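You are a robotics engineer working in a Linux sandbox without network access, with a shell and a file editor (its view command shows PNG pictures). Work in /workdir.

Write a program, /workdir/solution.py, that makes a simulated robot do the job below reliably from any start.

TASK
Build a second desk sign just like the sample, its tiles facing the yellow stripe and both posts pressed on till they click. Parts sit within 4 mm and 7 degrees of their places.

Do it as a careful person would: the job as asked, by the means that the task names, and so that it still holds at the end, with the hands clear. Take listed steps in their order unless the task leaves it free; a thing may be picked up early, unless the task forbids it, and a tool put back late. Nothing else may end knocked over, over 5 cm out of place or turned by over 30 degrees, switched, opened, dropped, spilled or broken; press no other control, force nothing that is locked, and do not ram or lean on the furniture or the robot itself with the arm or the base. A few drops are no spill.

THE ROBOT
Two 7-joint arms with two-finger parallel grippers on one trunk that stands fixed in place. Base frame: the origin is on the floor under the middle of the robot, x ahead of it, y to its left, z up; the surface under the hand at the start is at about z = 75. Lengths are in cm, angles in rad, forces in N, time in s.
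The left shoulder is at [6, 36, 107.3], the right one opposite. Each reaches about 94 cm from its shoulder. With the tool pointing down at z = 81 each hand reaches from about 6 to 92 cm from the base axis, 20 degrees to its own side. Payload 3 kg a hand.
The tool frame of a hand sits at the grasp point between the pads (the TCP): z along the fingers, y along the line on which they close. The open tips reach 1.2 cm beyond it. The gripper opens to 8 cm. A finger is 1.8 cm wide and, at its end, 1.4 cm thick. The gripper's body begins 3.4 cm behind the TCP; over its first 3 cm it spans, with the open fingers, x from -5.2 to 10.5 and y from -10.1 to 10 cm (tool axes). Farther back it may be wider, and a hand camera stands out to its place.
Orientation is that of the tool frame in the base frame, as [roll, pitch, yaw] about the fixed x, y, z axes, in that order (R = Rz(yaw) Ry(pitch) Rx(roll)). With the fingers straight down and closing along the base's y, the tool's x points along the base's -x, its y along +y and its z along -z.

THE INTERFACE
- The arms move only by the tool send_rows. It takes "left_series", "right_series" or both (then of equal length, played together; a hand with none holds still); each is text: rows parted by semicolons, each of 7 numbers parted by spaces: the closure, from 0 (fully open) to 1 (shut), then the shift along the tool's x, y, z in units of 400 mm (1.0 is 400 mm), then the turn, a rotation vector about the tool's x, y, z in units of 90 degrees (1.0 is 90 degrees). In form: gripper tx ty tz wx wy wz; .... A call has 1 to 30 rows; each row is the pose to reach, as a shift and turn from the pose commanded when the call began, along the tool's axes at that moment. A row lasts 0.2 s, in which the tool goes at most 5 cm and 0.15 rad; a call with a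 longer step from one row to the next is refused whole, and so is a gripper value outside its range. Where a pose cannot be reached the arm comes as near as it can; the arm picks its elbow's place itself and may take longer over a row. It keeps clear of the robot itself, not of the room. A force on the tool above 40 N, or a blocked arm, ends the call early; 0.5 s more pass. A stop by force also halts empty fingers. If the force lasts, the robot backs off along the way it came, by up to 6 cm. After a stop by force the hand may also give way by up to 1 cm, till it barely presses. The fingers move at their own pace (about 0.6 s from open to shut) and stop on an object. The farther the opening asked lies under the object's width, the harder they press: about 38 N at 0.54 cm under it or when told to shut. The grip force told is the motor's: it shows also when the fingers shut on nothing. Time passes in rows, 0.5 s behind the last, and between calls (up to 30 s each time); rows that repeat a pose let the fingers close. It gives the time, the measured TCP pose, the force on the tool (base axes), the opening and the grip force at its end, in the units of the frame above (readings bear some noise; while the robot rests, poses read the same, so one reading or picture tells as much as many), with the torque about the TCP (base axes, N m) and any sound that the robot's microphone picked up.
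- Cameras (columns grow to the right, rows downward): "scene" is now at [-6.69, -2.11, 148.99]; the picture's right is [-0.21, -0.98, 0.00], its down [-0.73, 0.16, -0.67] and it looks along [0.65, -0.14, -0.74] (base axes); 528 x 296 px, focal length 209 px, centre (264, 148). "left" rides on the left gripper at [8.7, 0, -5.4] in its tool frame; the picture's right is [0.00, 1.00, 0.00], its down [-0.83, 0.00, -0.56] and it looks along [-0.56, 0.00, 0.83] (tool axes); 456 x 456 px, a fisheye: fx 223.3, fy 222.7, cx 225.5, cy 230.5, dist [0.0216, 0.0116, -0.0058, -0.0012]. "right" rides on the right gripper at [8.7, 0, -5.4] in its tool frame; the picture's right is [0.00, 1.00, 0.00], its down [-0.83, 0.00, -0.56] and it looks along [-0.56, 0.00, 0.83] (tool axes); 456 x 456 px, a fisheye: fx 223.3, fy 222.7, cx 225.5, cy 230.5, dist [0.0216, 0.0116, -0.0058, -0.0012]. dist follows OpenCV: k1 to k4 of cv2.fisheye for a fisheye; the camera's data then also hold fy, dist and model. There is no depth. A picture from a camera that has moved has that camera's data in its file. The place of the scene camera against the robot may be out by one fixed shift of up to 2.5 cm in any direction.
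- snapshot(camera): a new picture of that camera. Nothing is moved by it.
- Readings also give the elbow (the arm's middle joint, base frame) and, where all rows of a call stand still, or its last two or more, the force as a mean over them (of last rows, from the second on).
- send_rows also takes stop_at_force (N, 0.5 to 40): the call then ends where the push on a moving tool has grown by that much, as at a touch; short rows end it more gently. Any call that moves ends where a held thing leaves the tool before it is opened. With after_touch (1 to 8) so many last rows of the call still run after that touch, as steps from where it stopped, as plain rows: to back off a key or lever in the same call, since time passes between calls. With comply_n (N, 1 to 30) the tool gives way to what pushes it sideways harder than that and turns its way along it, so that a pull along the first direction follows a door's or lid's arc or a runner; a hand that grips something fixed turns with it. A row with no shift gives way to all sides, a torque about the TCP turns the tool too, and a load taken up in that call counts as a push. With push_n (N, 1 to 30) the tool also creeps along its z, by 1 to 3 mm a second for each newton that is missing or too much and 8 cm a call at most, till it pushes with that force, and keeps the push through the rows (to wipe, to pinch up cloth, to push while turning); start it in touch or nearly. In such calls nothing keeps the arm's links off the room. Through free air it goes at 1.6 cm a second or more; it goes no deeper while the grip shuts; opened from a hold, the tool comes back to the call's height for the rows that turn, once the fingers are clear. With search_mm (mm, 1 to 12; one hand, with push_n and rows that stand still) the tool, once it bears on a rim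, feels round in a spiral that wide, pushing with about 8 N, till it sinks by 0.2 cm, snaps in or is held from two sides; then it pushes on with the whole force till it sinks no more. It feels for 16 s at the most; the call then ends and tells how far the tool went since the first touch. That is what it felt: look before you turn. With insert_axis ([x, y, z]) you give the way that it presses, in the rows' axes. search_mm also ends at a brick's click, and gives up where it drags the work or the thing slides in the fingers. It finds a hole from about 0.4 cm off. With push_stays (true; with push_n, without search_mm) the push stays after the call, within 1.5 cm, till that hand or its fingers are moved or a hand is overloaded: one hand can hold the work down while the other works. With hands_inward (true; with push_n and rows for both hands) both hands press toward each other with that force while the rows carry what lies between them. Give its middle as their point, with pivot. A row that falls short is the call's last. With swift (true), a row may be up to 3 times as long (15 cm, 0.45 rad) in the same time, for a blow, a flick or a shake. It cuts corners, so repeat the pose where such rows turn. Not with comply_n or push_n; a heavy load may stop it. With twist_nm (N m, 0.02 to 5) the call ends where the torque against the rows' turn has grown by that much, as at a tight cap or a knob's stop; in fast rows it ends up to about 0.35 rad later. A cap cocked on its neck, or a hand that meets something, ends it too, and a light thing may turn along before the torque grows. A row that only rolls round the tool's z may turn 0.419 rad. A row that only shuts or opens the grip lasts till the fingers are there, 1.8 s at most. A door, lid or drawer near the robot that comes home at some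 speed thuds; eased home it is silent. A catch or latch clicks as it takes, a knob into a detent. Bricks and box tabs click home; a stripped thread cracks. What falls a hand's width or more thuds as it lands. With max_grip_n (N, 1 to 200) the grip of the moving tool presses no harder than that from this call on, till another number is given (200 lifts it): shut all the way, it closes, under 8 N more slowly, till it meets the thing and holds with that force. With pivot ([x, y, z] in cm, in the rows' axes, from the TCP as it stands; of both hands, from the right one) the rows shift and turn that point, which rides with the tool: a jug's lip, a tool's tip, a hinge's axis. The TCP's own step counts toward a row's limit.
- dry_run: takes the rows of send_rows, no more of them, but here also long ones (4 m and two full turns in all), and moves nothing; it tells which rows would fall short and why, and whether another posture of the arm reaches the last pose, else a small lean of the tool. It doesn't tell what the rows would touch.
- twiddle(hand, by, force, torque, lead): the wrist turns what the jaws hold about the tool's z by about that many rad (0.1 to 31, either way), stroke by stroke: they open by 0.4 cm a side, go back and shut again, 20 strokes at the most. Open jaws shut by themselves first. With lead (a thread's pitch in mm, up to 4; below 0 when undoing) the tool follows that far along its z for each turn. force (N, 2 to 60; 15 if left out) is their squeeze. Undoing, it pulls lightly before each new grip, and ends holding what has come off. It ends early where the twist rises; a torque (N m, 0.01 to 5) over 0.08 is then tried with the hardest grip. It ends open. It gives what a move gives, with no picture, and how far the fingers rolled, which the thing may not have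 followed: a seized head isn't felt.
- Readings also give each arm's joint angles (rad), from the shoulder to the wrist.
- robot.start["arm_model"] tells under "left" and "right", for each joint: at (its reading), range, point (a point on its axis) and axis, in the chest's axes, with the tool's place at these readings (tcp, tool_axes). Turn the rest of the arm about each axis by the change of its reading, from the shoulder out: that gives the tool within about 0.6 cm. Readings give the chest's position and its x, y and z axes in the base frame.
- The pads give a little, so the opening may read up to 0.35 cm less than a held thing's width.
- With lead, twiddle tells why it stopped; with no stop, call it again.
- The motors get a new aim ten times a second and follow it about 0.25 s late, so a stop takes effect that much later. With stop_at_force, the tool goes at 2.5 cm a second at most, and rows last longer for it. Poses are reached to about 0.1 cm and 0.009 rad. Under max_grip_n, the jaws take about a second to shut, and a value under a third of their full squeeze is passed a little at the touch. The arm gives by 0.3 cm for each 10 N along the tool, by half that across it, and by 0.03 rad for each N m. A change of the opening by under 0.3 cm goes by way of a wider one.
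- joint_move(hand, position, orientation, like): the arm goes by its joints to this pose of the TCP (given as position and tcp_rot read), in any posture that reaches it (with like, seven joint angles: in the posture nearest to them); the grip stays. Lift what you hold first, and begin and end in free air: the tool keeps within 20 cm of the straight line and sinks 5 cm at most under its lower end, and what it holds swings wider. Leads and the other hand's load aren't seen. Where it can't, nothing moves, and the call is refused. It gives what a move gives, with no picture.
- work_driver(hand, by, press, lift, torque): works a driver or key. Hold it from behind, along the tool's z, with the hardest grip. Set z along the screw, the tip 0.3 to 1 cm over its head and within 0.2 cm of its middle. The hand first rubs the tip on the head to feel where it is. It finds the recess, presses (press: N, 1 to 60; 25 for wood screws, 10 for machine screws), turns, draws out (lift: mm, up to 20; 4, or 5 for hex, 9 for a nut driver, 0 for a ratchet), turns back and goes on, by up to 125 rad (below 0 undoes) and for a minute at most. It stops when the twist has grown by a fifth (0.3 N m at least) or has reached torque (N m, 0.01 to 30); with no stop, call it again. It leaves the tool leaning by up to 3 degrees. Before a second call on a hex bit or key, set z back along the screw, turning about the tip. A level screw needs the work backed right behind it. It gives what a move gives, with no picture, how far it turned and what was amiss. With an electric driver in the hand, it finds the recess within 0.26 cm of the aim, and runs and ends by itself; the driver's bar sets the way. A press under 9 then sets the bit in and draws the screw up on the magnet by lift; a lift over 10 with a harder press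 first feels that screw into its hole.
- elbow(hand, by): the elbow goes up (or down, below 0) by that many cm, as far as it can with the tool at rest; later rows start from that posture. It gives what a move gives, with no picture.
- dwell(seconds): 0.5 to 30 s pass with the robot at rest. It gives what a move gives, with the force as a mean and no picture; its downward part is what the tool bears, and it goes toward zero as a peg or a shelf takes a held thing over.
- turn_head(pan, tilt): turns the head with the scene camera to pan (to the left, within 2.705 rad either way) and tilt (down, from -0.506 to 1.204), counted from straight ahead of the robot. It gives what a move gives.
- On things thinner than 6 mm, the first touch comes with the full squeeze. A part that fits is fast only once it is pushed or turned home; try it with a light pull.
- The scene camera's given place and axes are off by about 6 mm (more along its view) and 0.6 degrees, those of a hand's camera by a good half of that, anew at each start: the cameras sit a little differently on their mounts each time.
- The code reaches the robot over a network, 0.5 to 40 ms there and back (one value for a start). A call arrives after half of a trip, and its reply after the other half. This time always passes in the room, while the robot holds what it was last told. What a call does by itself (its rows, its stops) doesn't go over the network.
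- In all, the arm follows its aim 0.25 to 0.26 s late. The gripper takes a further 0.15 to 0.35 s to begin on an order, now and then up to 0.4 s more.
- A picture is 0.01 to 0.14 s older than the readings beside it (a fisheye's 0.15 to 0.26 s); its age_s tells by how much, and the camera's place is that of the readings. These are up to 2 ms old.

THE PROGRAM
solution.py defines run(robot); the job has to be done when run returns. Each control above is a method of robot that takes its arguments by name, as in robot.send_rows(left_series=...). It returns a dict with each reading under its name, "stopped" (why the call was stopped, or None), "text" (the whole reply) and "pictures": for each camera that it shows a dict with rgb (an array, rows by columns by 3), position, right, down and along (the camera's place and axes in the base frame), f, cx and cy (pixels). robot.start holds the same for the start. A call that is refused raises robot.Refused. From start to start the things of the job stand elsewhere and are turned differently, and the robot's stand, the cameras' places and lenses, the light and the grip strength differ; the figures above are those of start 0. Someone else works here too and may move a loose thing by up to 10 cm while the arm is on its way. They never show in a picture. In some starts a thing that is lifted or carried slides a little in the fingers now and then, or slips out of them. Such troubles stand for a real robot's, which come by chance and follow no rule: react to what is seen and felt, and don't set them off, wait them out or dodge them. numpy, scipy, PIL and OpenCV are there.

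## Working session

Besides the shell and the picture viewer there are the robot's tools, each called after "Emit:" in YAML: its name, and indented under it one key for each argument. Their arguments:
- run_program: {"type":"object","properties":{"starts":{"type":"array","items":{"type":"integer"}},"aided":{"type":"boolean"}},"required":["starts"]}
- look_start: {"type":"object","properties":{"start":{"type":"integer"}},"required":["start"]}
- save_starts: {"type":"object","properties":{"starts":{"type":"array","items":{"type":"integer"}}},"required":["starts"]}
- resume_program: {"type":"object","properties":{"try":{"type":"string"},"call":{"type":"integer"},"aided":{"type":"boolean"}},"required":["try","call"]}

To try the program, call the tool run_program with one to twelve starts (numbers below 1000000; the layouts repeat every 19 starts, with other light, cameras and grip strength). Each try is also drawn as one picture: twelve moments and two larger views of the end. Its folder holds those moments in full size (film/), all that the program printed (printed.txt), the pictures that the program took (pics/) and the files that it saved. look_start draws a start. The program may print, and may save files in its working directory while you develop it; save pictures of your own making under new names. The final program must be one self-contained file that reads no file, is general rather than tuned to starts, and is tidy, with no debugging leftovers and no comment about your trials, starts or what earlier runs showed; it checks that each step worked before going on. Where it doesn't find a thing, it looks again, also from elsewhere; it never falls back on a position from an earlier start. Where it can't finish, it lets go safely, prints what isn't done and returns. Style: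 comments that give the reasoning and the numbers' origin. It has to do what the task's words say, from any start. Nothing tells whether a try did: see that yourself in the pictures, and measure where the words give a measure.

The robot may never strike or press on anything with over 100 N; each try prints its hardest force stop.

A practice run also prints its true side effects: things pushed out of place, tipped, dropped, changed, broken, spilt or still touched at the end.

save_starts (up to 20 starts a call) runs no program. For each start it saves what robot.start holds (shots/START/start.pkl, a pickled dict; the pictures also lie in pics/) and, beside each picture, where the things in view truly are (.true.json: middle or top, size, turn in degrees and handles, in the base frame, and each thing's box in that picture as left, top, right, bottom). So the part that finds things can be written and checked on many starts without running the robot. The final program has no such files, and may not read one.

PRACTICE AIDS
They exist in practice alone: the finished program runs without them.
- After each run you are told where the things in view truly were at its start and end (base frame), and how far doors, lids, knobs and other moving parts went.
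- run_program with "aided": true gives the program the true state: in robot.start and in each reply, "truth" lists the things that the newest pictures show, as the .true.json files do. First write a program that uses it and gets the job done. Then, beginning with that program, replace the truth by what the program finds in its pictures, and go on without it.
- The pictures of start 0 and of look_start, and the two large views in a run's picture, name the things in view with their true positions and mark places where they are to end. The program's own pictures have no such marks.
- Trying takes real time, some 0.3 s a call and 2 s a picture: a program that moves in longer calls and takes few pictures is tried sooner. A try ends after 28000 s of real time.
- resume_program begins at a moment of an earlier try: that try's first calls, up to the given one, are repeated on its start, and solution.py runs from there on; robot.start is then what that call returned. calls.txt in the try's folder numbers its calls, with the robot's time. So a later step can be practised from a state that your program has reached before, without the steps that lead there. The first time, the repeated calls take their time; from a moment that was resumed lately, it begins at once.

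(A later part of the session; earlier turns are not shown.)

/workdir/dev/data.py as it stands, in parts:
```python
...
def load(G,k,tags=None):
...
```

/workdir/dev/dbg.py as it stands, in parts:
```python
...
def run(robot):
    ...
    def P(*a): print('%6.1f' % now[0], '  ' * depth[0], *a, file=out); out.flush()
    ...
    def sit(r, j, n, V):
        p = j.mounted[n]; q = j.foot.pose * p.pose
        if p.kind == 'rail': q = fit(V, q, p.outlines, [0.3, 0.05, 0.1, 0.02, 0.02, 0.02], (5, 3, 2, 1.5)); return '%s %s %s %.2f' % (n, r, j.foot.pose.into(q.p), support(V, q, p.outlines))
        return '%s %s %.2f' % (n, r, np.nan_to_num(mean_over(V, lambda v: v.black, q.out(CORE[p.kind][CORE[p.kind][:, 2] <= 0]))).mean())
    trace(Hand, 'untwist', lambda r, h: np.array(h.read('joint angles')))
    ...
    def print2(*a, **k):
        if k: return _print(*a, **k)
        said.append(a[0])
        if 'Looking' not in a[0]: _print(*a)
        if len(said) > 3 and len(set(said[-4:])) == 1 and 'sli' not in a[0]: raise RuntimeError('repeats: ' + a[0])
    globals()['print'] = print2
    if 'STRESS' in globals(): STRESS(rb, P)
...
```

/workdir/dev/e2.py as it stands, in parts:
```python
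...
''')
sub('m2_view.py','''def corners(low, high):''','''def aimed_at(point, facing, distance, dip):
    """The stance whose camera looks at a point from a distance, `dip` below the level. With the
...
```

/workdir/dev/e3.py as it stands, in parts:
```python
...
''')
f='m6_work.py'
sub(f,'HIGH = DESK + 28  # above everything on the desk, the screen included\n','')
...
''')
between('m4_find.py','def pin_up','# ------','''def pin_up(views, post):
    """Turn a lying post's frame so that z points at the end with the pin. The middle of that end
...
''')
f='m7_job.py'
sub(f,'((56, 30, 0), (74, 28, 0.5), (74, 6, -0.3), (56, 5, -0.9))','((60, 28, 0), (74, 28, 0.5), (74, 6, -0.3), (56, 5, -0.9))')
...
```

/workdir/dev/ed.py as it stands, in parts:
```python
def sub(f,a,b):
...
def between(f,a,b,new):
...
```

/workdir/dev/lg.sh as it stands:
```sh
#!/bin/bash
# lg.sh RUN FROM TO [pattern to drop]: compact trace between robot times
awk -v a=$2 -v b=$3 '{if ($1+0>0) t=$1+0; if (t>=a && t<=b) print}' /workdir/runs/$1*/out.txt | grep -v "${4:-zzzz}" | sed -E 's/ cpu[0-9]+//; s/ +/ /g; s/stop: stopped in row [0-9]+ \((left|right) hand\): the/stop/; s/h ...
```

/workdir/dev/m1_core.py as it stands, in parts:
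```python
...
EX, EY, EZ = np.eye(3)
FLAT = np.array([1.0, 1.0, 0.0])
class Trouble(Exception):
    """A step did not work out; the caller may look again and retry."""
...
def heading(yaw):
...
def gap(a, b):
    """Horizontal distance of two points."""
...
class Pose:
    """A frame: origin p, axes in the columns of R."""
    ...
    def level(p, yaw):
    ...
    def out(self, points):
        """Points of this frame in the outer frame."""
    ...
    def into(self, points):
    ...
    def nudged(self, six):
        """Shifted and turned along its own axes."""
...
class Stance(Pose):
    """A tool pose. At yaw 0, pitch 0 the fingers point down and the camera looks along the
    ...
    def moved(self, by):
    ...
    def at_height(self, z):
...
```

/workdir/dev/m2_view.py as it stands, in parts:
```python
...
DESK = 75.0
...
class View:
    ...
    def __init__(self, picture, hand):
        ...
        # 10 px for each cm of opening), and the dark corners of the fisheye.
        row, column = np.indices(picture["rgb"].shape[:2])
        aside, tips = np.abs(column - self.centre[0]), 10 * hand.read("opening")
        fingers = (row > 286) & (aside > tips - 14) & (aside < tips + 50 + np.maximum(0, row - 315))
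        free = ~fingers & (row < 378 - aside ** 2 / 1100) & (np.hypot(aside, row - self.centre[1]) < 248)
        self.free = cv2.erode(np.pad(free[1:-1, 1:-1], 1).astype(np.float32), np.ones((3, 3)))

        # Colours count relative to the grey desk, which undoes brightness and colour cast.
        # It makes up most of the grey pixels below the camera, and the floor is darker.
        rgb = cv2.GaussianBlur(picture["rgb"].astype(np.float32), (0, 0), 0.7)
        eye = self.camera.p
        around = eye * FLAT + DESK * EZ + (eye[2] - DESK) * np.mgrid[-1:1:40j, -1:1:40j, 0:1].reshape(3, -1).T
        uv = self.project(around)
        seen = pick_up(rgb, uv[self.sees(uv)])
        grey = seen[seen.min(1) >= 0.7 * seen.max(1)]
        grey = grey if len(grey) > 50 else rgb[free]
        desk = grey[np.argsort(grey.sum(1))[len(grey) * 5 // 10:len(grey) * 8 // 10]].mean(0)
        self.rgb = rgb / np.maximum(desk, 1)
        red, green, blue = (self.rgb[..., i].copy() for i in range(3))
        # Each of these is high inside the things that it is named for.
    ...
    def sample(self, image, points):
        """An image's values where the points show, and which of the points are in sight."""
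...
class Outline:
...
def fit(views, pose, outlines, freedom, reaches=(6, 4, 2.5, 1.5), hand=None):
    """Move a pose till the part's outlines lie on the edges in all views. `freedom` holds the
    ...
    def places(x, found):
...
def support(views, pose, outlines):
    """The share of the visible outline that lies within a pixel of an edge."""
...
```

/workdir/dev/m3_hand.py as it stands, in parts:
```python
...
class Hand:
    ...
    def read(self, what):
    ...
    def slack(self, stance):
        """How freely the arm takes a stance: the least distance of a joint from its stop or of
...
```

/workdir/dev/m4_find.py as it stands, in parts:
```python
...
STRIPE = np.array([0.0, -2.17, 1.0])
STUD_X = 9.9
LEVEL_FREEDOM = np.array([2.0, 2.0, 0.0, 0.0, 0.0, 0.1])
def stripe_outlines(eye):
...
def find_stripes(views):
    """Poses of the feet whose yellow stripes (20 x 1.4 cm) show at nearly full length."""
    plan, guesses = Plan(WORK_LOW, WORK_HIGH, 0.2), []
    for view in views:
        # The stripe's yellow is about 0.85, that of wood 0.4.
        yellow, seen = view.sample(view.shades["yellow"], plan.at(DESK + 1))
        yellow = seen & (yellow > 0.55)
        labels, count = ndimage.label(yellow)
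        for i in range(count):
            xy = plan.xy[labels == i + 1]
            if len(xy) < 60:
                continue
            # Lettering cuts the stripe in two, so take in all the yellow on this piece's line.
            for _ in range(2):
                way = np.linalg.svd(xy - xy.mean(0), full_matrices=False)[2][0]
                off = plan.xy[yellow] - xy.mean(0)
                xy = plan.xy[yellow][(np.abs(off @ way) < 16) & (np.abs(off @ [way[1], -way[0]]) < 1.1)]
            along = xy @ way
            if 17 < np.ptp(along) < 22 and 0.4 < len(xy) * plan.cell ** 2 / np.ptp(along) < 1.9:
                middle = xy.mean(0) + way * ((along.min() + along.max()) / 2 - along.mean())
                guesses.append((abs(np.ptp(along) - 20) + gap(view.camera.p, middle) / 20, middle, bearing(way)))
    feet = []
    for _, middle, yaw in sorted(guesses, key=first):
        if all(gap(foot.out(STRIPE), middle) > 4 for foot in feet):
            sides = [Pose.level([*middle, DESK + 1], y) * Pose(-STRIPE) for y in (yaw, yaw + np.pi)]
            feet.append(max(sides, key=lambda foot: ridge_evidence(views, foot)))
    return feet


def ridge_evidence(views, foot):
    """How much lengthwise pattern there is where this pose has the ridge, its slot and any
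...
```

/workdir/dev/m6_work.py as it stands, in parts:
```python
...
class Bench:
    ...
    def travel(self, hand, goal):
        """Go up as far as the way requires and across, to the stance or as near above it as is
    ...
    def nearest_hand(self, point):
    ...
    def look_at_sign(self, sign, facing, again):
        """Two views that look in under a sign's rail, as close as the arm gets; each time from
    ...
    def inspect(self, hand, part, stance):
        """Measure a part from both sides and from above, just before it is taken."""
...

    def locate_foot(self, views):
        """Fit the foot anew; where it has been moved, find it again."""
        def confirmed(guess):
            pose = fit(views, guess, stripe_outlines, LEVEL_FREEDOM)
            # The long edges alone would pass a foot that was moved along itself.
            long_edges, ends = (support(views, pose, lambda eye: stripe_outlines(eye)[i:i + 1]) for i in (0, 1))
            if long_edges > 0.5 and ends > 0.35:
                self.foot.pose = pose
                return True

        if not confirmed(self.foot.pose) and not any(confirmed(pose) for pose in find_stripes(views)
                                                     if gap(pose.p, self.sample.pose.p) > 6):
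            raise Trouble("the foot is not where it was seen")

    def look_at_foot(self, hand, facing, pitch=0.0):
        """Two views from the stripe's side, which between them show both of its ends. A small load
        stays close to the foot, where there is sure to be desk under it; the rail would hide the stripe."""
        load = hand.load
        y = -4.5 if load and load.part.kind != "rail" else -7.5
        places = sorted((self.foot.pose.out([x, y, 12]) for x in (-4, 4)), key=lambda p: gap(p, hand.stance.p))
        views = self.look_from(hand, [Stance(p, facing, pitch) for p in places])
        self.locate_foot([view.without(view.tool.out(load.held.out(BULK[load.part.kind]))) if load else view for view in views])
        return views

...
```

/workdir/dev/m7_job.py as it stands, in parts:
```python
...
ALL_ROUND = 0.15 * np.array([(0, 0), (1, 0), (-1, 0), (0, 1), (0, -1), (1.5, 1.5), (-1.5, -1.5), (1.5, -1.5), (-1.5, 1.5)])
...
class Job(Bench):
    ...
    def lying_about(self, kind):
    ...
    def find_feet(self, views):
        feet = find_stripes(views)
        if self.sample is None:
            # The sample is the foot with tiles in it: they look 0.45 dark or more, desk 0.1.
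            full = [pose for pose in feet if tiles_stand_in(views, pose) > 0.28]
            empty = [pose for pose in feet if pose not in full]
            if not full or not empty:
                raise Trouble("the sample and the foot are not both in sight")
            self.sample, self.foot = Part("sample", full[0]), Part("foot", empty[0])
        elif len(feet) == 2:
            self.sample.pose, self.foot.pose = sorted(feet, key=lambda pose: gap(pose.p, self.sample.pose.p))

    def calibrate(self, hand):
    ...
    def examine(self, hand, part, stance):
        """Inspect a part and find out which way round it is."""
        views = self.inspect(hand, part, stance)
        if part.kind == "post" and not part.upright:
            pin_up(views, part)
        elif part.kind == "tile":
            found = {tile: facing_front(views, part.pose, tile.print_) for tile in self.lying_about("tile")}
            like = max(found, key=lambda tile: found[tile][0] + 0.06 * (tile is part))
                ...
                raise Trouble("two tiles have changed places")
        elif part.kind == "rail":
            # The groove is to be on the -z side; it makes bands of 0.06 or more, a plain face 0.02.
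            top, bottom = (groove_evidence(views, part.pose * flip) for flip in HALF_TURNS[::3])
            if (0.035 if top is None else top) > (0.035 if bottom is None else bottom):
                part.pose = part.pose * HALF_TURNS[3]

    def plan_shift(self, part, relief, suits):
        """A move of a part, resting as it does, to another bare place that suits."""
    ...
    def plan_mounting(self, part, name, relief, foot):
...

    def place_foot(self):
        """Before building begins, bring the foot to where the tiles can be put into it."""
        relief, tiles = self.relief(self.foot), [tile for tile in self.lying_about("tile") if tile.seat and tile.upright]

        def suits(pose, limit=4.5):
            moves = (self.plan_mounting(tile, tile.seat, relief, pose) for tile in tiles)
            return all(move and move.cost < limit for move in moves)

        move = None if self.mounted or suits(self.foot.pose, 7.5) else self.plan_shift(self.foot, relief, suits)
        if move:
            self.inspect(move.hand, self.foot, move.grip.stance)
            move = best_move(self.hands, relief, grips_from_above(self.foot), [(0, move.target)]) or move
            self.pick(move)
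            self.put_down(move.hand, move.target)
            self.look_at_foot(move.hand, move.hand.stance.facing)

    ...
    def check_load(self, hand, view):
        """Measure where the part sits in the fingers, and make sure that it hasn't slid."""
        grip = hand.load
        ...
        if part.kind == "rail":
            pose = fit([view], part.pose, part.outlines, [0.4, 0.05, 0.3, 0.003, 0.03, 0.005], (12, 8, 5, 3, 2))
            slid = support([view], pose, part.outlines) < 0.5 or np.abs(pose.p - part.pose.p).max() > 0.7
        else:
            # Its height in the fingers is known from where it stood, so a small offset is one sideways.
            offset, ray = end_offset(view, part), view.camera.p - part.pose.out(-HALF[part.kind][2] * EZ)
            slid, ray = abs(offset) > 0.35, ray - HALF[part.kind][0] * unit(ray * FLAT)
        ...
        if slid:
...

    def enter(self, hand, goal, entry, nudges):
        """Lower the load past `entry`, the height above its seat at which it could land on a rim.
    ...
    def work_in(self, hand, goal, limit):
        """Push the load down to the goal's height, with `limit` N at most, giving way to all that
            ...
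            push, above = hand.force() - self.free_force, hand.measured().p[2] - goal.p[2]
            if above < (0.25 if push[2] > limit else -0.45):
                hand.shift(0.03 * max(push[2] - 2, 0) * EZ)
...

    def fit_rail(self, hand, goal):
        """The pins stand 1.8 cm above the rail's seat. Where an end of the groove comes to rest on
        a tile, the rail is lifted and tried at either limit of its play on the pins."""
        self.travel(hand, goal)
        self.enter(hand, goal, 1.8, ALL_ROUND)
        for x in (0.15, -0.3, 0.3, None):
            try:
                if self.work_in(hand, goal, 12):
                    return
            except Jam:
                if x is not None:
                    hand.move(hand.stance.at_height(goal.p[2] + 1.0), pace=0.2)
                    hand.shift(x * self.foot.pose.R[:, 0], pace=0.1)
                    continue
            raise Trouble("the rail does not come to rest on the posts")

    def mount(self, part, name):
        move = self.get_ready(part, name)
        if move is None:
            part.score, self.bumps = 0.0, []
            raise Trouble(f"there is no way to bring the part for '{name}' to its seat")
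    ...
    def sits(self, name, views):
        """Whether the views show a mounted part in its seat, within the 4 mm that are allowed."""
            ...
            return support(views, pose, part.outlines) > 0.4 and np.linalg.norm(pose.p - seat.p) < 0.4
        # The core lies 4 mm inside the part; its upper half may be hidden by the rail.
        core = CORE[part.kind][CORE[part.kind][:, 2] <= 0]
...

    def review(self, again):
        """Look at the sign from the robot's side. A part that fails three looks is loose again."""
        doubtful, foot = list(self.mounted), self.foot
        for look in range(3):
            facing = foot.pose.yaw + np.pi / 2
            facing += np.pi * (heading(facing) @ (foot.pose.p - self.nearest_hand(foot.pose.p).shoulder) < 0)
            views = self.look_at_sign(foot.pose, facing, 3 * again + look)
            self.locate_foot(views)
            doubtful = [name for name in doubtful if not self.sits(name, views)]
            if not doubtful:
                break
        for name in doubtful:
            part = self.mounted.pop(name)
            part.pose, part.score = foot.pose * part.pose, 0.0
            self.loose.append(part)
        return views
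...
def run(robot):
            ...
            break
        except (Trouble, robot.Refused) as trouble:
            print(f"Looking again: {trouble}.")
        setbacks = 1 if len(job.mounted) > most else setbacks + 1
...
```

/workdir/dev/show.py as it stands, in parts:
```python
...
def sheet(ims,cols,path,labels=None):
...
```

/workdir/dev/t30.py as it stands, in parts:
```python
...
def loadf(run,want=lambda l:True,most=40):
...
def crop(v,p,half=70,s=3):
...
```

View /tmp/a.png

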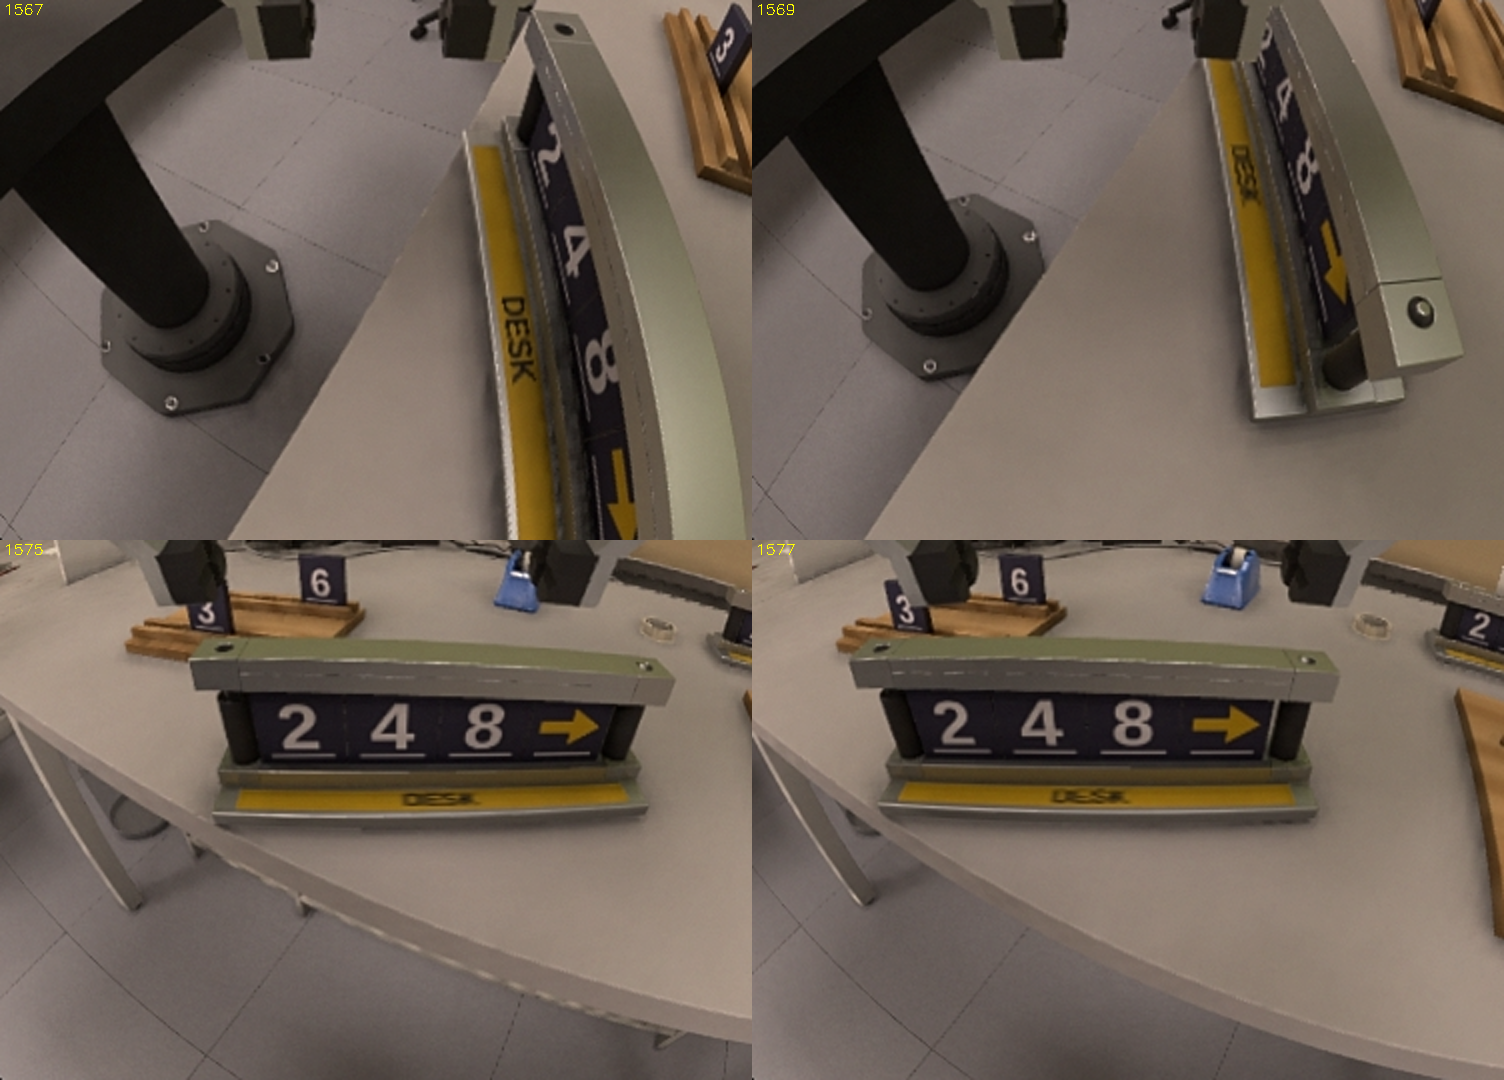

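```bash
cd /workdir/dev; for f in ../runs/01[3456]*/out.txt; do awk -v f=$f '/mount rail/{r=1} r&&/work_in/{print substr(f,9,11), substr($0,1,75)} r&&/check_load/{print substr(f,9,11), substr($0,1,75)}' $f; done | sed -E 's/ +/ /g'; echo; grep -h "work_in" ../runs/016*/out.txt | sed -E 's/ +/ /g; s/\].*//' | awk '{printf "%s ", $NF}'; echo;  W=200 ./lg.sh 016_start79 290 520 | grep "enter\|work_in\|check_load" | cut -c1-170
```

```text
013_start57 517.4 = check_load P[-0.04 0.01 0.8 ] y-179.9 cpu0
013_start61 793.7 = check_load P[-0.07 0.04 0.88] y-179.7 cpu0
013_start61 968.8 = check_load P[-0.06 -0.01 0.76] y-180.0 cpu0
013_start66 444.8 = check_load P[-0.08 0.03 0.71] y-179.9 cpu0
014_start59 729.7 = check_load P[-0.15 0.01 0.62] y0.1 cpu0
014_start59 886.6 = check_load P[-0. 0.01 0.77] y-179.7 cpu0
014_start59 1085.7 = check_load P[-0.15 0.02 0.68] y-179.8 cpu0
014_start59 1222.8 = check_load P[-0.1 0.01 0.66] y-179.8 cpu0
014_start59 1363.2 = check_load P[-0.12 0. 0.7 ] y-179.9 cpu0
014_start59 1502.4 = check_load P[-0.07 -0. 0.64] y-179.9 cpu0
014_start59 1527.3 = work_in True miss [-0.23 0.05 0.02] 1.37(-2 -0 -0) 1.21(-1 
014_start65 1258.8 = check_load P[ 0.09 -0. 0.79] y-180.0 cpu0
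014_start65 1398.4 = check_load P[ 0.08 -0. 0.73] y-0.1 cpu0
016_start78 1515.5 = check_load P[-0.05 0.01 0.67] y0.1 cpu0
016_start78 1561.8 = work_in True miss [-0.08 -0.05 0.26] 1.03(-2 2 2) 0.79(-2 0 
016_start79 630.6 = check_load P[0.07 0.03 0.74] y-179.9 cpu0
016_start79 656.9 = work_in True miss [-0.01 -0.13 -0.03] 1.13(-0 -1 -0) 1.08(-1 
016_start82 597.6 = check_load P[-0.87 -0.05 0.84] y179.9 cpu0
016_start82 664.2 = work_in True miss [-0.14 0.02 -0.14] 0.90(3 -1 -0) 0.76(4 -1

0.02 0.02 -0.01 -0.09 -0. -0.02 0.26 0.02 0.11 0.01 0.03 -0.01 -0.02 -0.03 0.02 0.01 0.02 0.07 0.03 0. -0.14 0.01 0.03 -0.01 -0.05 -0.16 -0.02 0. 0.03 
 292.9 = work_in True miss [0.06 -0. 0.01] 0.69(1 -4 6) 0.28(-0 0 -0) 0.17(-1 0 -1) 0.02(0 -0 0) 0.01(-0 0 2) 0.01(1 -1 5) -0.00(0 1 6) -0.00(2 -2 11) 0.01(-1 -2 5)
 339.0 = check_load P[0.24 0. 1.39] y180.0
 341.7 enter left S[65.72 -3.85 80.21] y-95 p-0.17 5.60
 348.1 = enter miss [-0.01 -0.11 5.29]
 351.1 enter left S[65.75 -3.5 80.21] y-95 p-0.17 1.00
 357.9 = enter miss [-0.15 -0.14 0.71]
 366.8 = work_in True miss [-0.14 -0.12 0.03] 0.57(-1 -0 0) 0.32(-1 -0 -0) 0.20(-0 -1 -0) 0.03(-2 -1 2) 0.02(-0 -2 5) 0.02(-0 -1 7) 0.01(-1 -0 9) 0.03(1 1 5)
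 406.6 = check_load P[-0.05 -0. 1.34] y180.0
 409.1 enter left S[65.31 -8.22 80.14] y-95 p0.00 5.60
 415.7 = enter miss [0.02 -0.07 5.11]
 418.7 enter left S[65.34 -7.87 80.14] y-95 p0.00 1.00
 425.5 = enter miss [0.01 -0.02 0.62]
 435.6 = work_in True miss [0.1 -0. -0.01] 0.52(1 -0 -0) 0.32(0 -1 0) 0.22(0 -1 -0) 0.02(0 -1 1) -0.01(-0 -0 3) -0.01(-0 -2 6) -0.01(2 -1 6) -0.01(-1 -2 10) -0.01(2 0 5)
 473.2 = check_load P[-0.04 -0. 1.43] y-180.0
 475.9 enter left S[64.97 -12.7 80.23] y-95 p-0.00 5.60
 482.6 = enter miss [0.01 0.03 5.41]
 485.7 enter left S[65. -12.35 80.23] y-95 p-0.00 1.00
 492.5 = enter miss [0.06 0.06 0.58]
 502.5 = work_in True miss [-0.02 0.03 -0.02] 0.43(-0 -1 -1) 0.30(0 0 -1) 0.18(-1 0 0) 0.01(0 -1 2) -0.02(-2 -3 4) -0.03(-0 -3 7) -0.02(1 -0 7) -0.03(-1 -1 9) -0.02(1 -1 
```

```bash
cd /workdir/dev; W=260 ./lg.sh 016_start84 270 520 '^ *tile\|^ *sample\|^ *rail\|place_f\|free_h' | head -30; cat > t41.py <<'E'
exec(open('/workdir/dev/t30.py').read())
from show import *
V=loadf('016_start84',lambda l:l['t']>292 and ('inspect' in l['tag'] or 'find_again' in l['tag'] or 'look_around' in l['tag']),8)
print(V[-1].truth['sign post'],V[-1].truth['sign foot'])
sheet([crop(v,[63.8,4.5,78],60,3) for v in V],4,'/tmp/a.png',[int(v.t) for v in V])
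E
python3 t41.py
```

```text
 284.3 = pick opening 1.51
 289.2 = locate_foot P[64.23 -6.45 75.] y66.9
 289.2 = end_offset 0.00
 289.2 = check_load P[-0.01 0. 1.07] y172.6
 292.8 * call 159 stop held thing left  [67.11 -2.43 86.81] F [0.1 -0.4 0.5]
 292.8 !! TROUBLE the post slipped out of the left hand
 299.1 survey 1
 338.8 = locate_foot P[68.25 -8.16 75.] y-112.6
 354.3 = search post r16: post@[68.49 -0.18 78.] y136 up[-0. 0. -1.] s0.84
 354.3 = pin_up [] [0.59 0.55 1.09 0.54 0.52 0.55]
 354.3 = survey 
 foot@[68.25 -8.16 75.] y-113 up[0. 0. 1.] s1.00
 post@[68.49 -0.18 78.] y136 up[-0. -0. 1.] s0.84
 post@[59.6 -14.21 76.8] y-6 up[0. 0. 1.] s0.95
 377.3 = locate_foot P[68.27 -8.2 75.] y-113.1
 377.3 pick Move(put left S[67.88 -9.11 77.35] y-113 p0.00 w2.4 o4.2 -> S[75.92 4.62 77.35] y-23 p0.00 c2.1)
 391.1 = pick opening 2.38
 391.1 put_down left P[75. 5. 75.] y-22.6
 409.8 = locate_foot P[75.12 4.98 75.] y-23.2
 409.8 mount post@[68.49 -0.18 78.] y136 up[-0. -0. 1.] s0.84 left post
 417.0 = search post r2.5: 
 417.0 !! TROUBLE a post is not where it was seen
 423.4 survey 2
 463.6 = locate_foot P[75.07 4.8 75.] y-23.2
 487.3 = search post r16: post@[67.09 5.2 78.] y8 up[-0. -0. -1.] s0.82
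 487.3 = pin_up [] [0.96 0.6 0.6 0.52 0.5 0.48]
 487.3 = survey 
 foot@[75.07 4.8 75.] y-23 up[0. 0. 1.] s1.00
 post@[67.09 5.2 78.] y8 up[-0. 0. 1.] s0.82
 post@[59.6 -14.21 76.8] y-6 up[0. 0. 1.] s0.95
[{'name': 'sign post', 'centre': [59.6, -14.2, 77.7], 'size': [1.6, 1.6, 5.5], 'yaw': -60.0, 'tilt': 0, 'foot_top_z': [75.0, 80.5]}, {'name': 'sign post', 'centre': [67.1, 5.2, 78.7], 'size': [1.6, 1.6, 5.5], 'yaw': -65.0, 'tilt': 0, 'foot_top_z': [76.0, 81.5]}] [{'name': 'sign foot', 'centre': [75.1, 5.0, 76.5], 'size': [22.4, 6.4, 3.0], 'yaw': -23.0, 'tilt': 0, 'foot_top_z': [75.0, 78.0]}]
```

View /tmp/a.png

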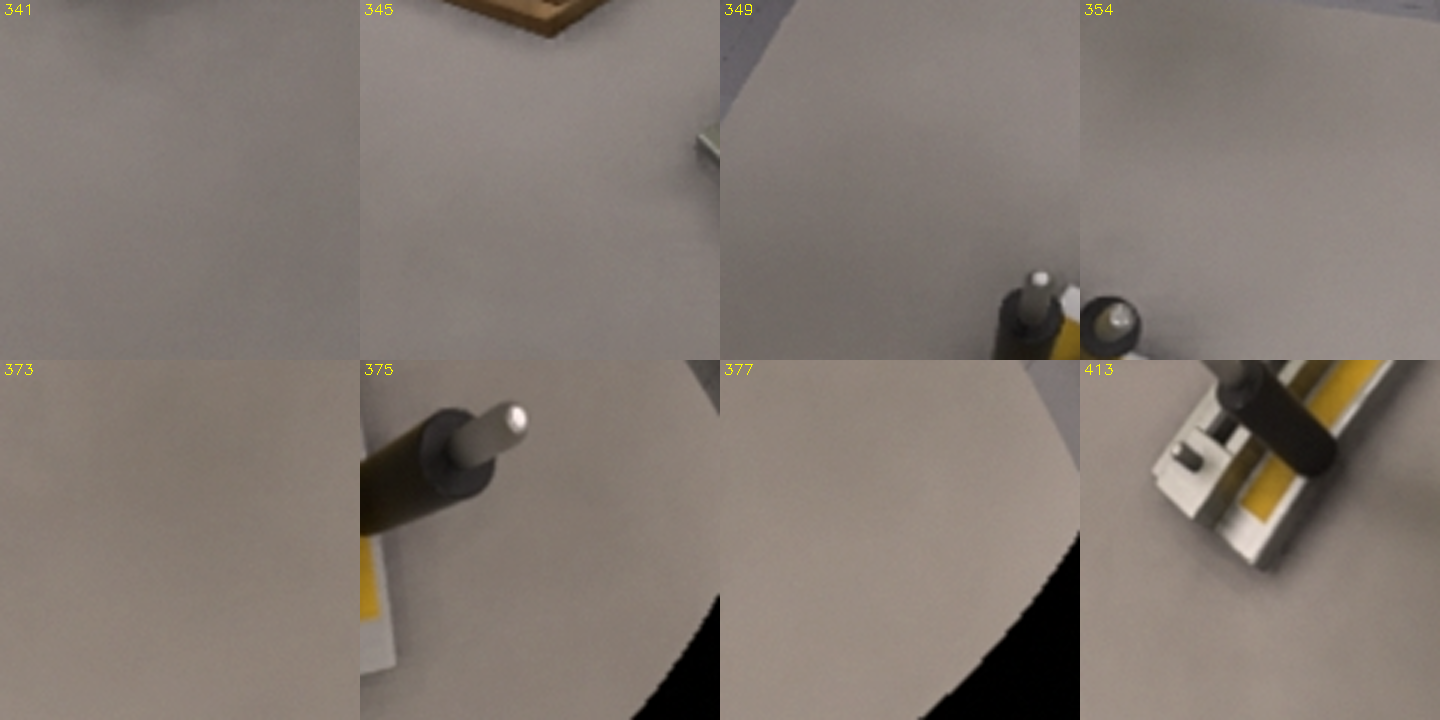

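```bash
cd /workdir/dev; W=220 ./lg.sh 016_start84 0 285 '^ *tile\|^ *sample\|^ *rail\|^ *post\|free_h' | head -30; W=160 ./lg.sh 016_start84 487 900 '^ *tile\|^ *sample\|^ *rail\|^ *post\|free_h\|pin_up' | head -12;  python3 -c "
import pickle
last=None
for l in pickle.load(open('/workdir/runs/016_start84/log.pkl','rb')):
    t=l['truth'].get('sign foot')
    if t and t[0]['centre']!=last: print(l['t'],t[0]['centre'],t[0]['yaw']); last=t[0]['centre']"
```

```text
 5.7 survey 0
 54.9 = calibrate [0.46 -0.13 0.23 -0.25 0.16 -0.11] P[78.94 -8.34 75.] y-50.5 [1. 1. 1. 1.]
 83.3 = calibrate [-0.02 -0.1 -0.05 -0.04 -0.3 0.42] P[78.95 -8.34 75.] y-50.6 [1. 1. 1. 1.]
 83.3 = search post r100: post@[61.68 -0.46 76.8] y6 up[0. 0. 1.] s0.95 | post@[59.6 -14.21 76.8] y-6 up[0. 0. 1.] s0.95 | post@[103.19 36.26 76.8] y85 up[-0.01 0.99 -0.11] s0.60 | post@[75.1 30.67 77.35] y0 up[-0.07 1. 
 83.3 = search tile r100: tile@[74.83 30.38 79.] y88 up[0. 0. 1.] s0.94 | tile@[83.18 30.42 79.] y88 up[0. 0. 1.] s0.91 | tile@[83.24 23.85 79.] y89 up[0. 0. 1.] s0.89 | tile@[83.25 17.26 79.] y93 up[0. 0. 1.] s0.88 | ti
 83.3 = search rail r100: rail@[74.24 -21.25 76.1] y5 up[-0. 1. 0.] s0.87 | rail@[74.24 -21.25 76.1] y5 up[-0. 1. 0.] s0.87 | rail@[74.24 -21.25 76.1] y5 up[-0. 1. 0.] s0.87 | rail@[74.24 -21.25 76.1] y5 up[-0. 1. 0.] s0
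 123.8 = match_tiles 0.97/0.76 0.98/0.83 0.98/0.93 0.97/0.63
 123.8 = survey 
 foot@[78.95 -8.34 75.] y-51 up[0. 0. 1.] s1.00
 123.8 place_foot
 138.3 = locate_foot P[78.93 -8.35 75.] y-50.8
 138.3 pick Move(put right S[78.93 -8.35 77.35] y129 p0.00 w2.4 o4.2 -> S[72.5 -2.5 77.35] y69 p0.00 c1.2)
 151.0 = pick opening 2.41
 151.0 put_down right P[72.5 -2.5 75.] y-110.6
 168.0 = locate_foot P[72.47 -2.57 75.] y-110.6
 176.8 = examine rail@[74.38 -21.26 76.1] y5 up[-0. -1. -0.] s0.82
 176.8 pick Move(put right S[74.38 -21.26 77.6] y5 p0.00 w1.6 o3.4 -> S[77.5 -10. 77.6] y65 p-0.00 c3.3)
 187.8 = pick opening 1.56
 187.8 put_down right P[77.5 -10. 76.1] y64.7
 207.2 = examine rail@[77.55 -10.01 76.1] y64 up[-0. -1. -0.] s0.78
 207.2 roll Move(roll right S[79.04 -10.73 78.4] y64 p0.00 w0.0 o0.0 -> S[80.84 -11.6 78.4] y64 p-0.00 c2.6)
 227.6 = examine rail@[78.21 -10.44 75.8] y64 up[0. -0. 1.] s0.78
 227.6 pick Move(put right S[78.65 -9.54 76.73] y64 p-0.33 w2.2 o4.0 -> S[78.33 -14.44 76.73] y34 p-0.33 c2.6)
 243.1 = pick opening 2.16
 243.1 put_down right P[77.5 -15. 75.8] y34.2
 252.8 mount post@[61.68 -0.46 76.8] y6 up[0. 0. 1.] s0.95 left post
 269.6 = examine post@[61.73 -0.53 76.8] y7 up[0. 0. 1.] s0.93
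 269.6 pick Move(mount left S[61.73 -0.53 77.8] y0 p0.00 w1.6 o3.4 -> S[75.95 6.7 79.8] y-28 p0.00 c0.1)
 284.3 = pick opening 1.51
 487.3 = search post r16: post@[67.09 5.2 78.] y8 up[-0. -0. -1.] s0.82
 487.3 = survey 
 foot@[75.07 4.8 75.] y-23 up[0. 0. 1.] s1.00
 487.3 place_foot
 510.4 = locate_foot P[75.12 4.96 75.] y-23.3
 510.4 pick Move(put left S[76.03 4.57 77.35] y-23 p0.00 w2.4 o4.2 -> S[72.11 -0.92 77.35] y-113 p0.00 c3.4)
 524.1 = pick opening 2.38
 524.1 put_down left P[72.5 0. 75.] y-113.2
 542.2 = locate_foot P[72.38 -0.25 75.] y-113.3
 542.2 mount post@[67.09 5.2 78.] y8 up[-0. 0. 1.] s0.82 left post
 553.0 = search post r2.5: 
 553.0 !! TROUBLE a post is not where it was seen
8.4 [78.9, -8.3, 76.5] -50.0
166.4 [72.5, -2.6, 76.5] -110.0
203.6 [68.3, -8.2, 76.5] -113.0
408.2 [75.1, 5.0, 76.5] -23.0
540.6 [72.4, -0.2, 76.5] -113.0
672.0 [75.1, -2.5, 76.5] -113.0
840.7 [67.5, -2.5, 76.5] -83.0
```

```bash
cd /workdir/dev; python3 -c "
import pickle,numpy as np
for k,st,r in pickle.load(open('/workdir/runs/016_start84/track.pkl','rb')):
    if 166<r.get('time_s',0)<205 and 'right_position' in r: print('%.0f'%r['time_s'],st,np.round(r['right_position'],1),np.round(r['right_contact_force'],0),r.get('heard'))
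for l in pickle.load(open('/workdir/runs/016_start84/log.pkl','rb')):
    if 166<l['t']<208: print(l['t'],l['truth']['sign foot'][0]['centre'],end='; ')
"; cat events.py | head -20
```

```text
166 look_at_foot [64.  -3.5 87. ] [-0. -0.  0.] None
168 look_at_foot [66.8  3.9 87. ] [-1.  0. -0.] None
169 inspect [66.9  3.9 87. ] [-1.  0. -1.] None
173 inspect [ 75.1 -28.2  84.2] [-1.  1.  1.] None
175 inspect [ 73.6 -14.2  84.2] [-0. -0. -0.] None
177 inspect [ 74.3 -21.3  84.2] [-0.  1.  1.] None
179 pick [ 74.2 -21.3  84.2] [-1. -0. -1.] None
180 pick [ 74.4 -21.3  78.9] [ 0. -0.  0.] None
181 pick [ 74.3 -21.2  78.9] [ 0. -1.  0.] None
182 pick [ 74.4 -21.2  78.9] [ 0. -0.  0.] None
184 pick [ 74.4 -21.3  77.6] [ 0.  0. -0.] None
185 pick [ 74.4 -21.3  77.6] [ 0. -0. -0.] None
186 pick [ 74.4 -21.3  77.6] [ 1. -0.  1.] None
188 pick [ 74.4 -21.3  79.1] [ 0.  1. -2.] None
189 put_down [ 74.4 -21.3  81.4] [ 0. -1. -1.] None
193 put_down [ 77.5 -10.   81.5] [ 0.  0. -2.] None
194 put_down [ 77.5 -10.   80.3] [-0.  0. -2.] None
197 put_down [ 77.6 -10.   77.8] [ 0.  0. -0.] None
199 put_down [ 77.6 -10.   77.8] [ 1.  0. -0.] None
201 put_down [ 77.6 -10.   80.8] [ 0.  0. -0.] None
202 inspect [ 77.5 -10.1  84.2] [ 0. -1. -0.] None
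204 inspect [ 82.4 -13.3  84.2] [-1.  1. -0.] None
166.4 [72.5, -2.6, 76.5]; 168.0 [72.5, -2.6, 76.5]; 173.0 [72.5, -2.6, 76.5]; 175.2 [72.5, -2.6, 76.5]; 176.8 [72.5, -2.6, 76.5]; 203.6 [68.3, -8.2, 76.5]; 205.6 [68.3, -8.2, 76.5]; 207.2 [68.3, -8.2, 76.5]; import pickle,sys,glob,numpy as np
from scipy.spatial.transform import Rotation as Rot
np.set_printoptions(precision=2,suppress=True)
for d in sys.argv[1:]:
    try: tr=pickle.load(open(d+'/track.pkl','rb'))
    except Exception as e: print(d,'none'); continue
    print(d,open(d+'/out.txt').read().strip()[:200]); last={}; rel0=None; rd=None; pst=''
    for k,st,r in tr:
        if 'time_s' in r: rd=r
        if r.get('heard'): print('   heard',r['heard'],rd['time_s'],st)
        held=st[5:] if st.startswith('hold ') else None
        if st!=pst: rel0=None
        h='left' if held and 'tile' in held else 'right'
        P=[t for t in r.get('truth',[]) if t['name']==held]
        if P:
            p=np.array(rd[h+'_position']); R=Rot.from_euler('xyz',rd[h+'_tcp_rot']).as_matrix(); t=min(P,key=lambda t:np.linalg.norm(t['centre']-p))
            rel=np.r_[(t['centre']-p)@R,t['tilt']/10]
            if rel0 is not None and np.linalg.norm(rel-rel0)>.25 and (np.linalg.norm(rel0[:3])<4): print('   slide',rd['time_s'],st,rel0,'->',rel,'z',p[2],'op',rd[h+'_opening'],t['centre'])
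            if rel0 is None or np.linalg.norm(rel-rel0)>.25: rel0=rel
        for t in r.get('truth',[]):
```

```bash
cd /workdir/dev; cat ed.py
cat > e4.py <<'E'
from ed import *
sub('m2_view.py','''        # It makes up most of the grey pixels below the camera, and the floor is darker.
''','''        # It makes up most of the grey pixels below the camera, or 55 cm out where the camera is
        # nearer to the robot than that, and the floor is darker.
''')
sub('m2_view.py','''around = eye * FLAT + DESK * EZ + (eye[2]''','''around = [max(eye[0], 55), eye[1], DESK] + (eye[2]''')
sub('m4_find.py','''            sides = [Pose.level([*middle, DESK + 1], y) * Pose(-STRIPE) for y in (yaw, yaw + np.pi)]
            feet.append(max(sides, key=lambda foot: ridge_evidence(views, foot)))
    return feet
''','''            sides = either_side(Pose.level([*middle, DESK + 1], yaw) * Pose(-STRIPE))
            feet.append(max(sides, key=lambda foot: ridge_evidence(views, foot)))
    return feet


def either_side(foot):
    """The two feet that would have their stripe in the same place."""
    return foot, foot * Pose.level(2 * STRIPE * FLAT, np.pi)


def turned_like(foot, before):
    """A foot that was only pushed aside still faces about the same way."""
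    return max(either_side(foot), key=lambda side: side.R[:, 0] @ before.R[:, 0])
''')
between('m6_work.py','''    def locate_foot''','''    def look_at_foot''','''    def locate_foot(self, views):
        """Fit the foot anew; where it has been moved, find it again."""
        def confirmed(guess):
            pose = fit(views, guess, stripe_outlines, LEVEL_FREEDOM)
            # The long edges alone would pass a foot that was moved along itself.
            long_edges, ends = (support(views, pose, lambda eye: stripe_outlines(eye)[i:i + 1]) for i in (0, 1))
            if long_edges > 0.5 and ends > 0.35:
                self.foot.pose = pose
                return True

        before = self.foot.pose
        self.foot.score = float(confirmed(before) or any(confirmed(turned_like(pose, before)) for pose in find_stripes(views)
                                                         if gap(pose.p, before.p) < min(14, 2 * gap(pose.p, self.sample.pose.p))))
        if not self.foot.score:
            raise Trouble("the foot is not where it was seen")

''')
sub('m7_job.py','''        if self.sample is None:
''','''        if not self.stock_taken:
''')
sub('m7_job.py','''            self.sample.pose, self.foot.pose = sorted(feet, key=lambda pose: gap(pose.p, self.sample.pose.p))
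''','''            sample, foot = sorted(feet, key=lambda pose: gap(pose.p, self.sample.pose.p))
            if gap(sample.p, self.sample.pose.p) < 12:
                self.sample.pose = turned_like(sample, self.sample.pose)
                self.foot.pose = self.foot.pose if self.foot.score else turned_like(foot, self.foot.pose)
''')
sub('m7_job.py','''        self.foot.pose = pose
        self.calibrated.add''','''        self.foot.pose = max(either_side(pose), key=lambda side: ridge_evidence(views, side))
        self.calibrated.add''')
between('m7_job.py','''    def place_foot''','''        if move:
            self.inspect(move.hand, self.foot''','''    def place_foot(self):
        """Before the first tile goes in, bring the foot to where all of them can be put into it."""
        tiles = [tile for tile in self.lying_about("tile") if tile.seat and tile.upright]
        later = self.room.relief([self.sample, *self.lying_about("tile"), *self.lying_about("rail")])
        laden = "tile 1" in self.mounted or any(part.score and np.all(np.abs(self.foot.pose.into(part.pose.p)[:2]) < (12, 4))
                                                for part in self.loose)

        def suits(pose, limit=4.5):
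            moves = (self.plan_mounting(tile, tile.seat, later, pose) for tile in tiles)
            return all(move and move.cost < limit for move in moves)

        relief = self.relief(self.foot)
        move = None if laden or suits(self.foot.pose, 7.5) else self.plan_shift(self.foot, relief, suits)
''')
sub('m7_job.py','''            pose = fit([view], part.pose, part.outlines, [0.4, 0.05, 0.3, 0.003, 0.03, 0.005], (12, 8, 5, 3, 2))
            slid = support([view], pose, part.outlines) < 0.5 or np.abs(pose.p - part.pose.p).max() > 0.7
        else:
            # Its height in the fingers is known from where it stood, so a small offset is one sideways.
''','''            pose = fit([view], part.pose, part.outlines, [0.4, 0.05, 0.3, 0.003, 0.03, 0.005], (12, 8, 5, 3, 2))
            slid = support([view], pose, part.outlines) < 0.5 or np.any(np.abs(pose.p - part.pose.p) > (0.7, 0.7, 0.4))
            pose = fit([view], Pose([*pose.p[:2], part.pose.p[2]], pose.R), part.outlines, [0.2, 0.02, 0, 0, 0.01, 0.002], (3, 2))
        else:
''')
sub('m7_job.py','''make sure that it hasn't slid."""''','''make sure that it hasn't slid. If it
        hasn't, its height there is known from where it stood, and a small offset is one sideways."""''')
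sub('m7_job.py','''(0.25 if push[2] > limit''','''(0.18 if push[2] > limit''')
between('m7_job.py','''    def fit_rail''','''    def mount''','''    def fit_rail(self, hand, goal):
        """The pins stand 1.8 cm above the rail's seat. An end of the groove may come to rest on a
        tile, most likely the left one, toward which the row was closed up. So the rail goes down
        at that limit of its play on the pins; after a jam, the torque tells which end is high."""
        along, across, _ = self.foot.pose.R.T
        self.travel(hand, goal)
        self.enter(hand, goal, 1.8, ALL_ROUND)
        side = -0.6
        for _ in range(4):
            hand.move(hand.stance.moved(0.2 * side * along).at_height(goal.p[2] + 1.1), pace=0.1)
            try:
                if self.work_in(hand, goal, 12):
                    return
                break
            except Jam:
                side = -np.sign(across @ hand.read("ft_torque") + (goal.p - self.foot.pose.p) @ along * -0.12)
                hand.move(hand.stance.at_height(goal.p[2] + 1.1), pace=0.2)
        raise Trouble("the rail does not come to rest on the posts")

''')
between('m7_job.py','''        if part.kind == "rail":
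            pose = fit(views, seat''','''        # The core lies''','''        if part.kind == "rail":
            # An end that rests on a tile stands 8 mm high, so the level pose has to fit best.
            poses = [seat.nudged([0, 0, (a + b) / 2, 0, (a - b) / (2 * STUD_X), 0]) for a in (0, 0.8) for b in (0, 0.8)]
            fits = [support(views, fit(views, pose, part.outlines, [0.1, 0.05, 0.03, 0.02, 0.002, 0.005], (3, 2, 1.5)), part.outlines)
                    for pose in poses]
            return fits[0] >= max(0.4, *fits)
''')
between('m7_job.py','''    def review''','''        for name in doubtful:''','''    def review(self, again):
        """Find the foot, then look at the sign from the robot's side. A part that fails three
        looks is loose again."""
        doubtful, foot = list(self.mounted), self.foot
        stances = [Stance(foot.pose.out([0, -7.5, 12]), foot.pose.yaw + flip, lean) for flip in (0, np.pi) for lean in (0, -0.2)]
        hand, stance = max(itertools.product(self.hands, stances), key=lambda pair: pair[0].slack(pair[1]))
        hand.closure = 0.0
        views = self.look_at_foot(hand, stance.facing, stance.pitch)
        facing = foot.pose.yaw + np.pi / 2
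        facing += np.pi * (heading(facing) @ (foot.pose.p - self.nearest_hand(foot.pose.p).shoulder) < 0)
        for look in range(3):
            if doubtful:
                views += self.look_at_sign(foot.pose, facing, 3 * again + look)
                doubtful = [name for name in doubtful if not self.sits(name, views[-2:])]
''')
sub('m7_job.py','''        except (Trouble, robot.Refused) as trouble:
''','''        except Exception as trouble:
            # Besides Trouble and refused calls, a picture that shows too little can upset a fit.
''')
sub('dbg.py','''        said.append(a[0])
''','''        said.append(a[0])
        import sys
        if sys.exc_info()[1] is not None and not isinstance(sys.exc_info()[1], Trouble): P('!! EXCEPTION', _tb.format_exc()); _print('EXCEPTION', a[0][:100])
''')
between('dbg.py','''        if p.kind == 'rail': q = fit''','''        return '%s %s %.2f' % (n, r, np.nan''','''        if p.kind == 'rail': return '%s %s %s' % (n, r, np.array([support(V, fit(V, q.nudged([0, 0, (a + b) / 2, 0, (a - b) / 19.8, 0]), p.outlines, [0.1, 0.05, 0.03, 0.02, 0.002, 0.005], (3, 2, 1.5)), p.outlines) for a in (0, .8) for b in (0, .8)]))
''')
E
python3 e4.py; grep -n "def fit_rail" -A20 m7_job.py | head -5
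```

```text
def sub(f,a,b):
    s=open(f).read(); assert s.count(a)==1,(f,a[:60],s.count(a)); open(f,'w').write(s.replace(a,b))
def between(f,a,b,new):
    s=open(f).read(); assert s.count(a)==1,(f,a,s.count(a)); i=s.index(a); j=s.index(b,i+1) if b else len(s); open(f,'w').write(s[:i]+new+s[j:])
383:    def fit_rail(self, hand, goal):
384-        """The pins stand 1.8 cm above the rail's seat. An end of the groove may come to rest on a
385-        tile, most likely the left one, toward which the row was closed up. So the rail goes down
386-        at that limit of its play on the pins; after a jam, the torque tells which end is high."""
387-        along, across, _ = self.foot.pose.R.T
```

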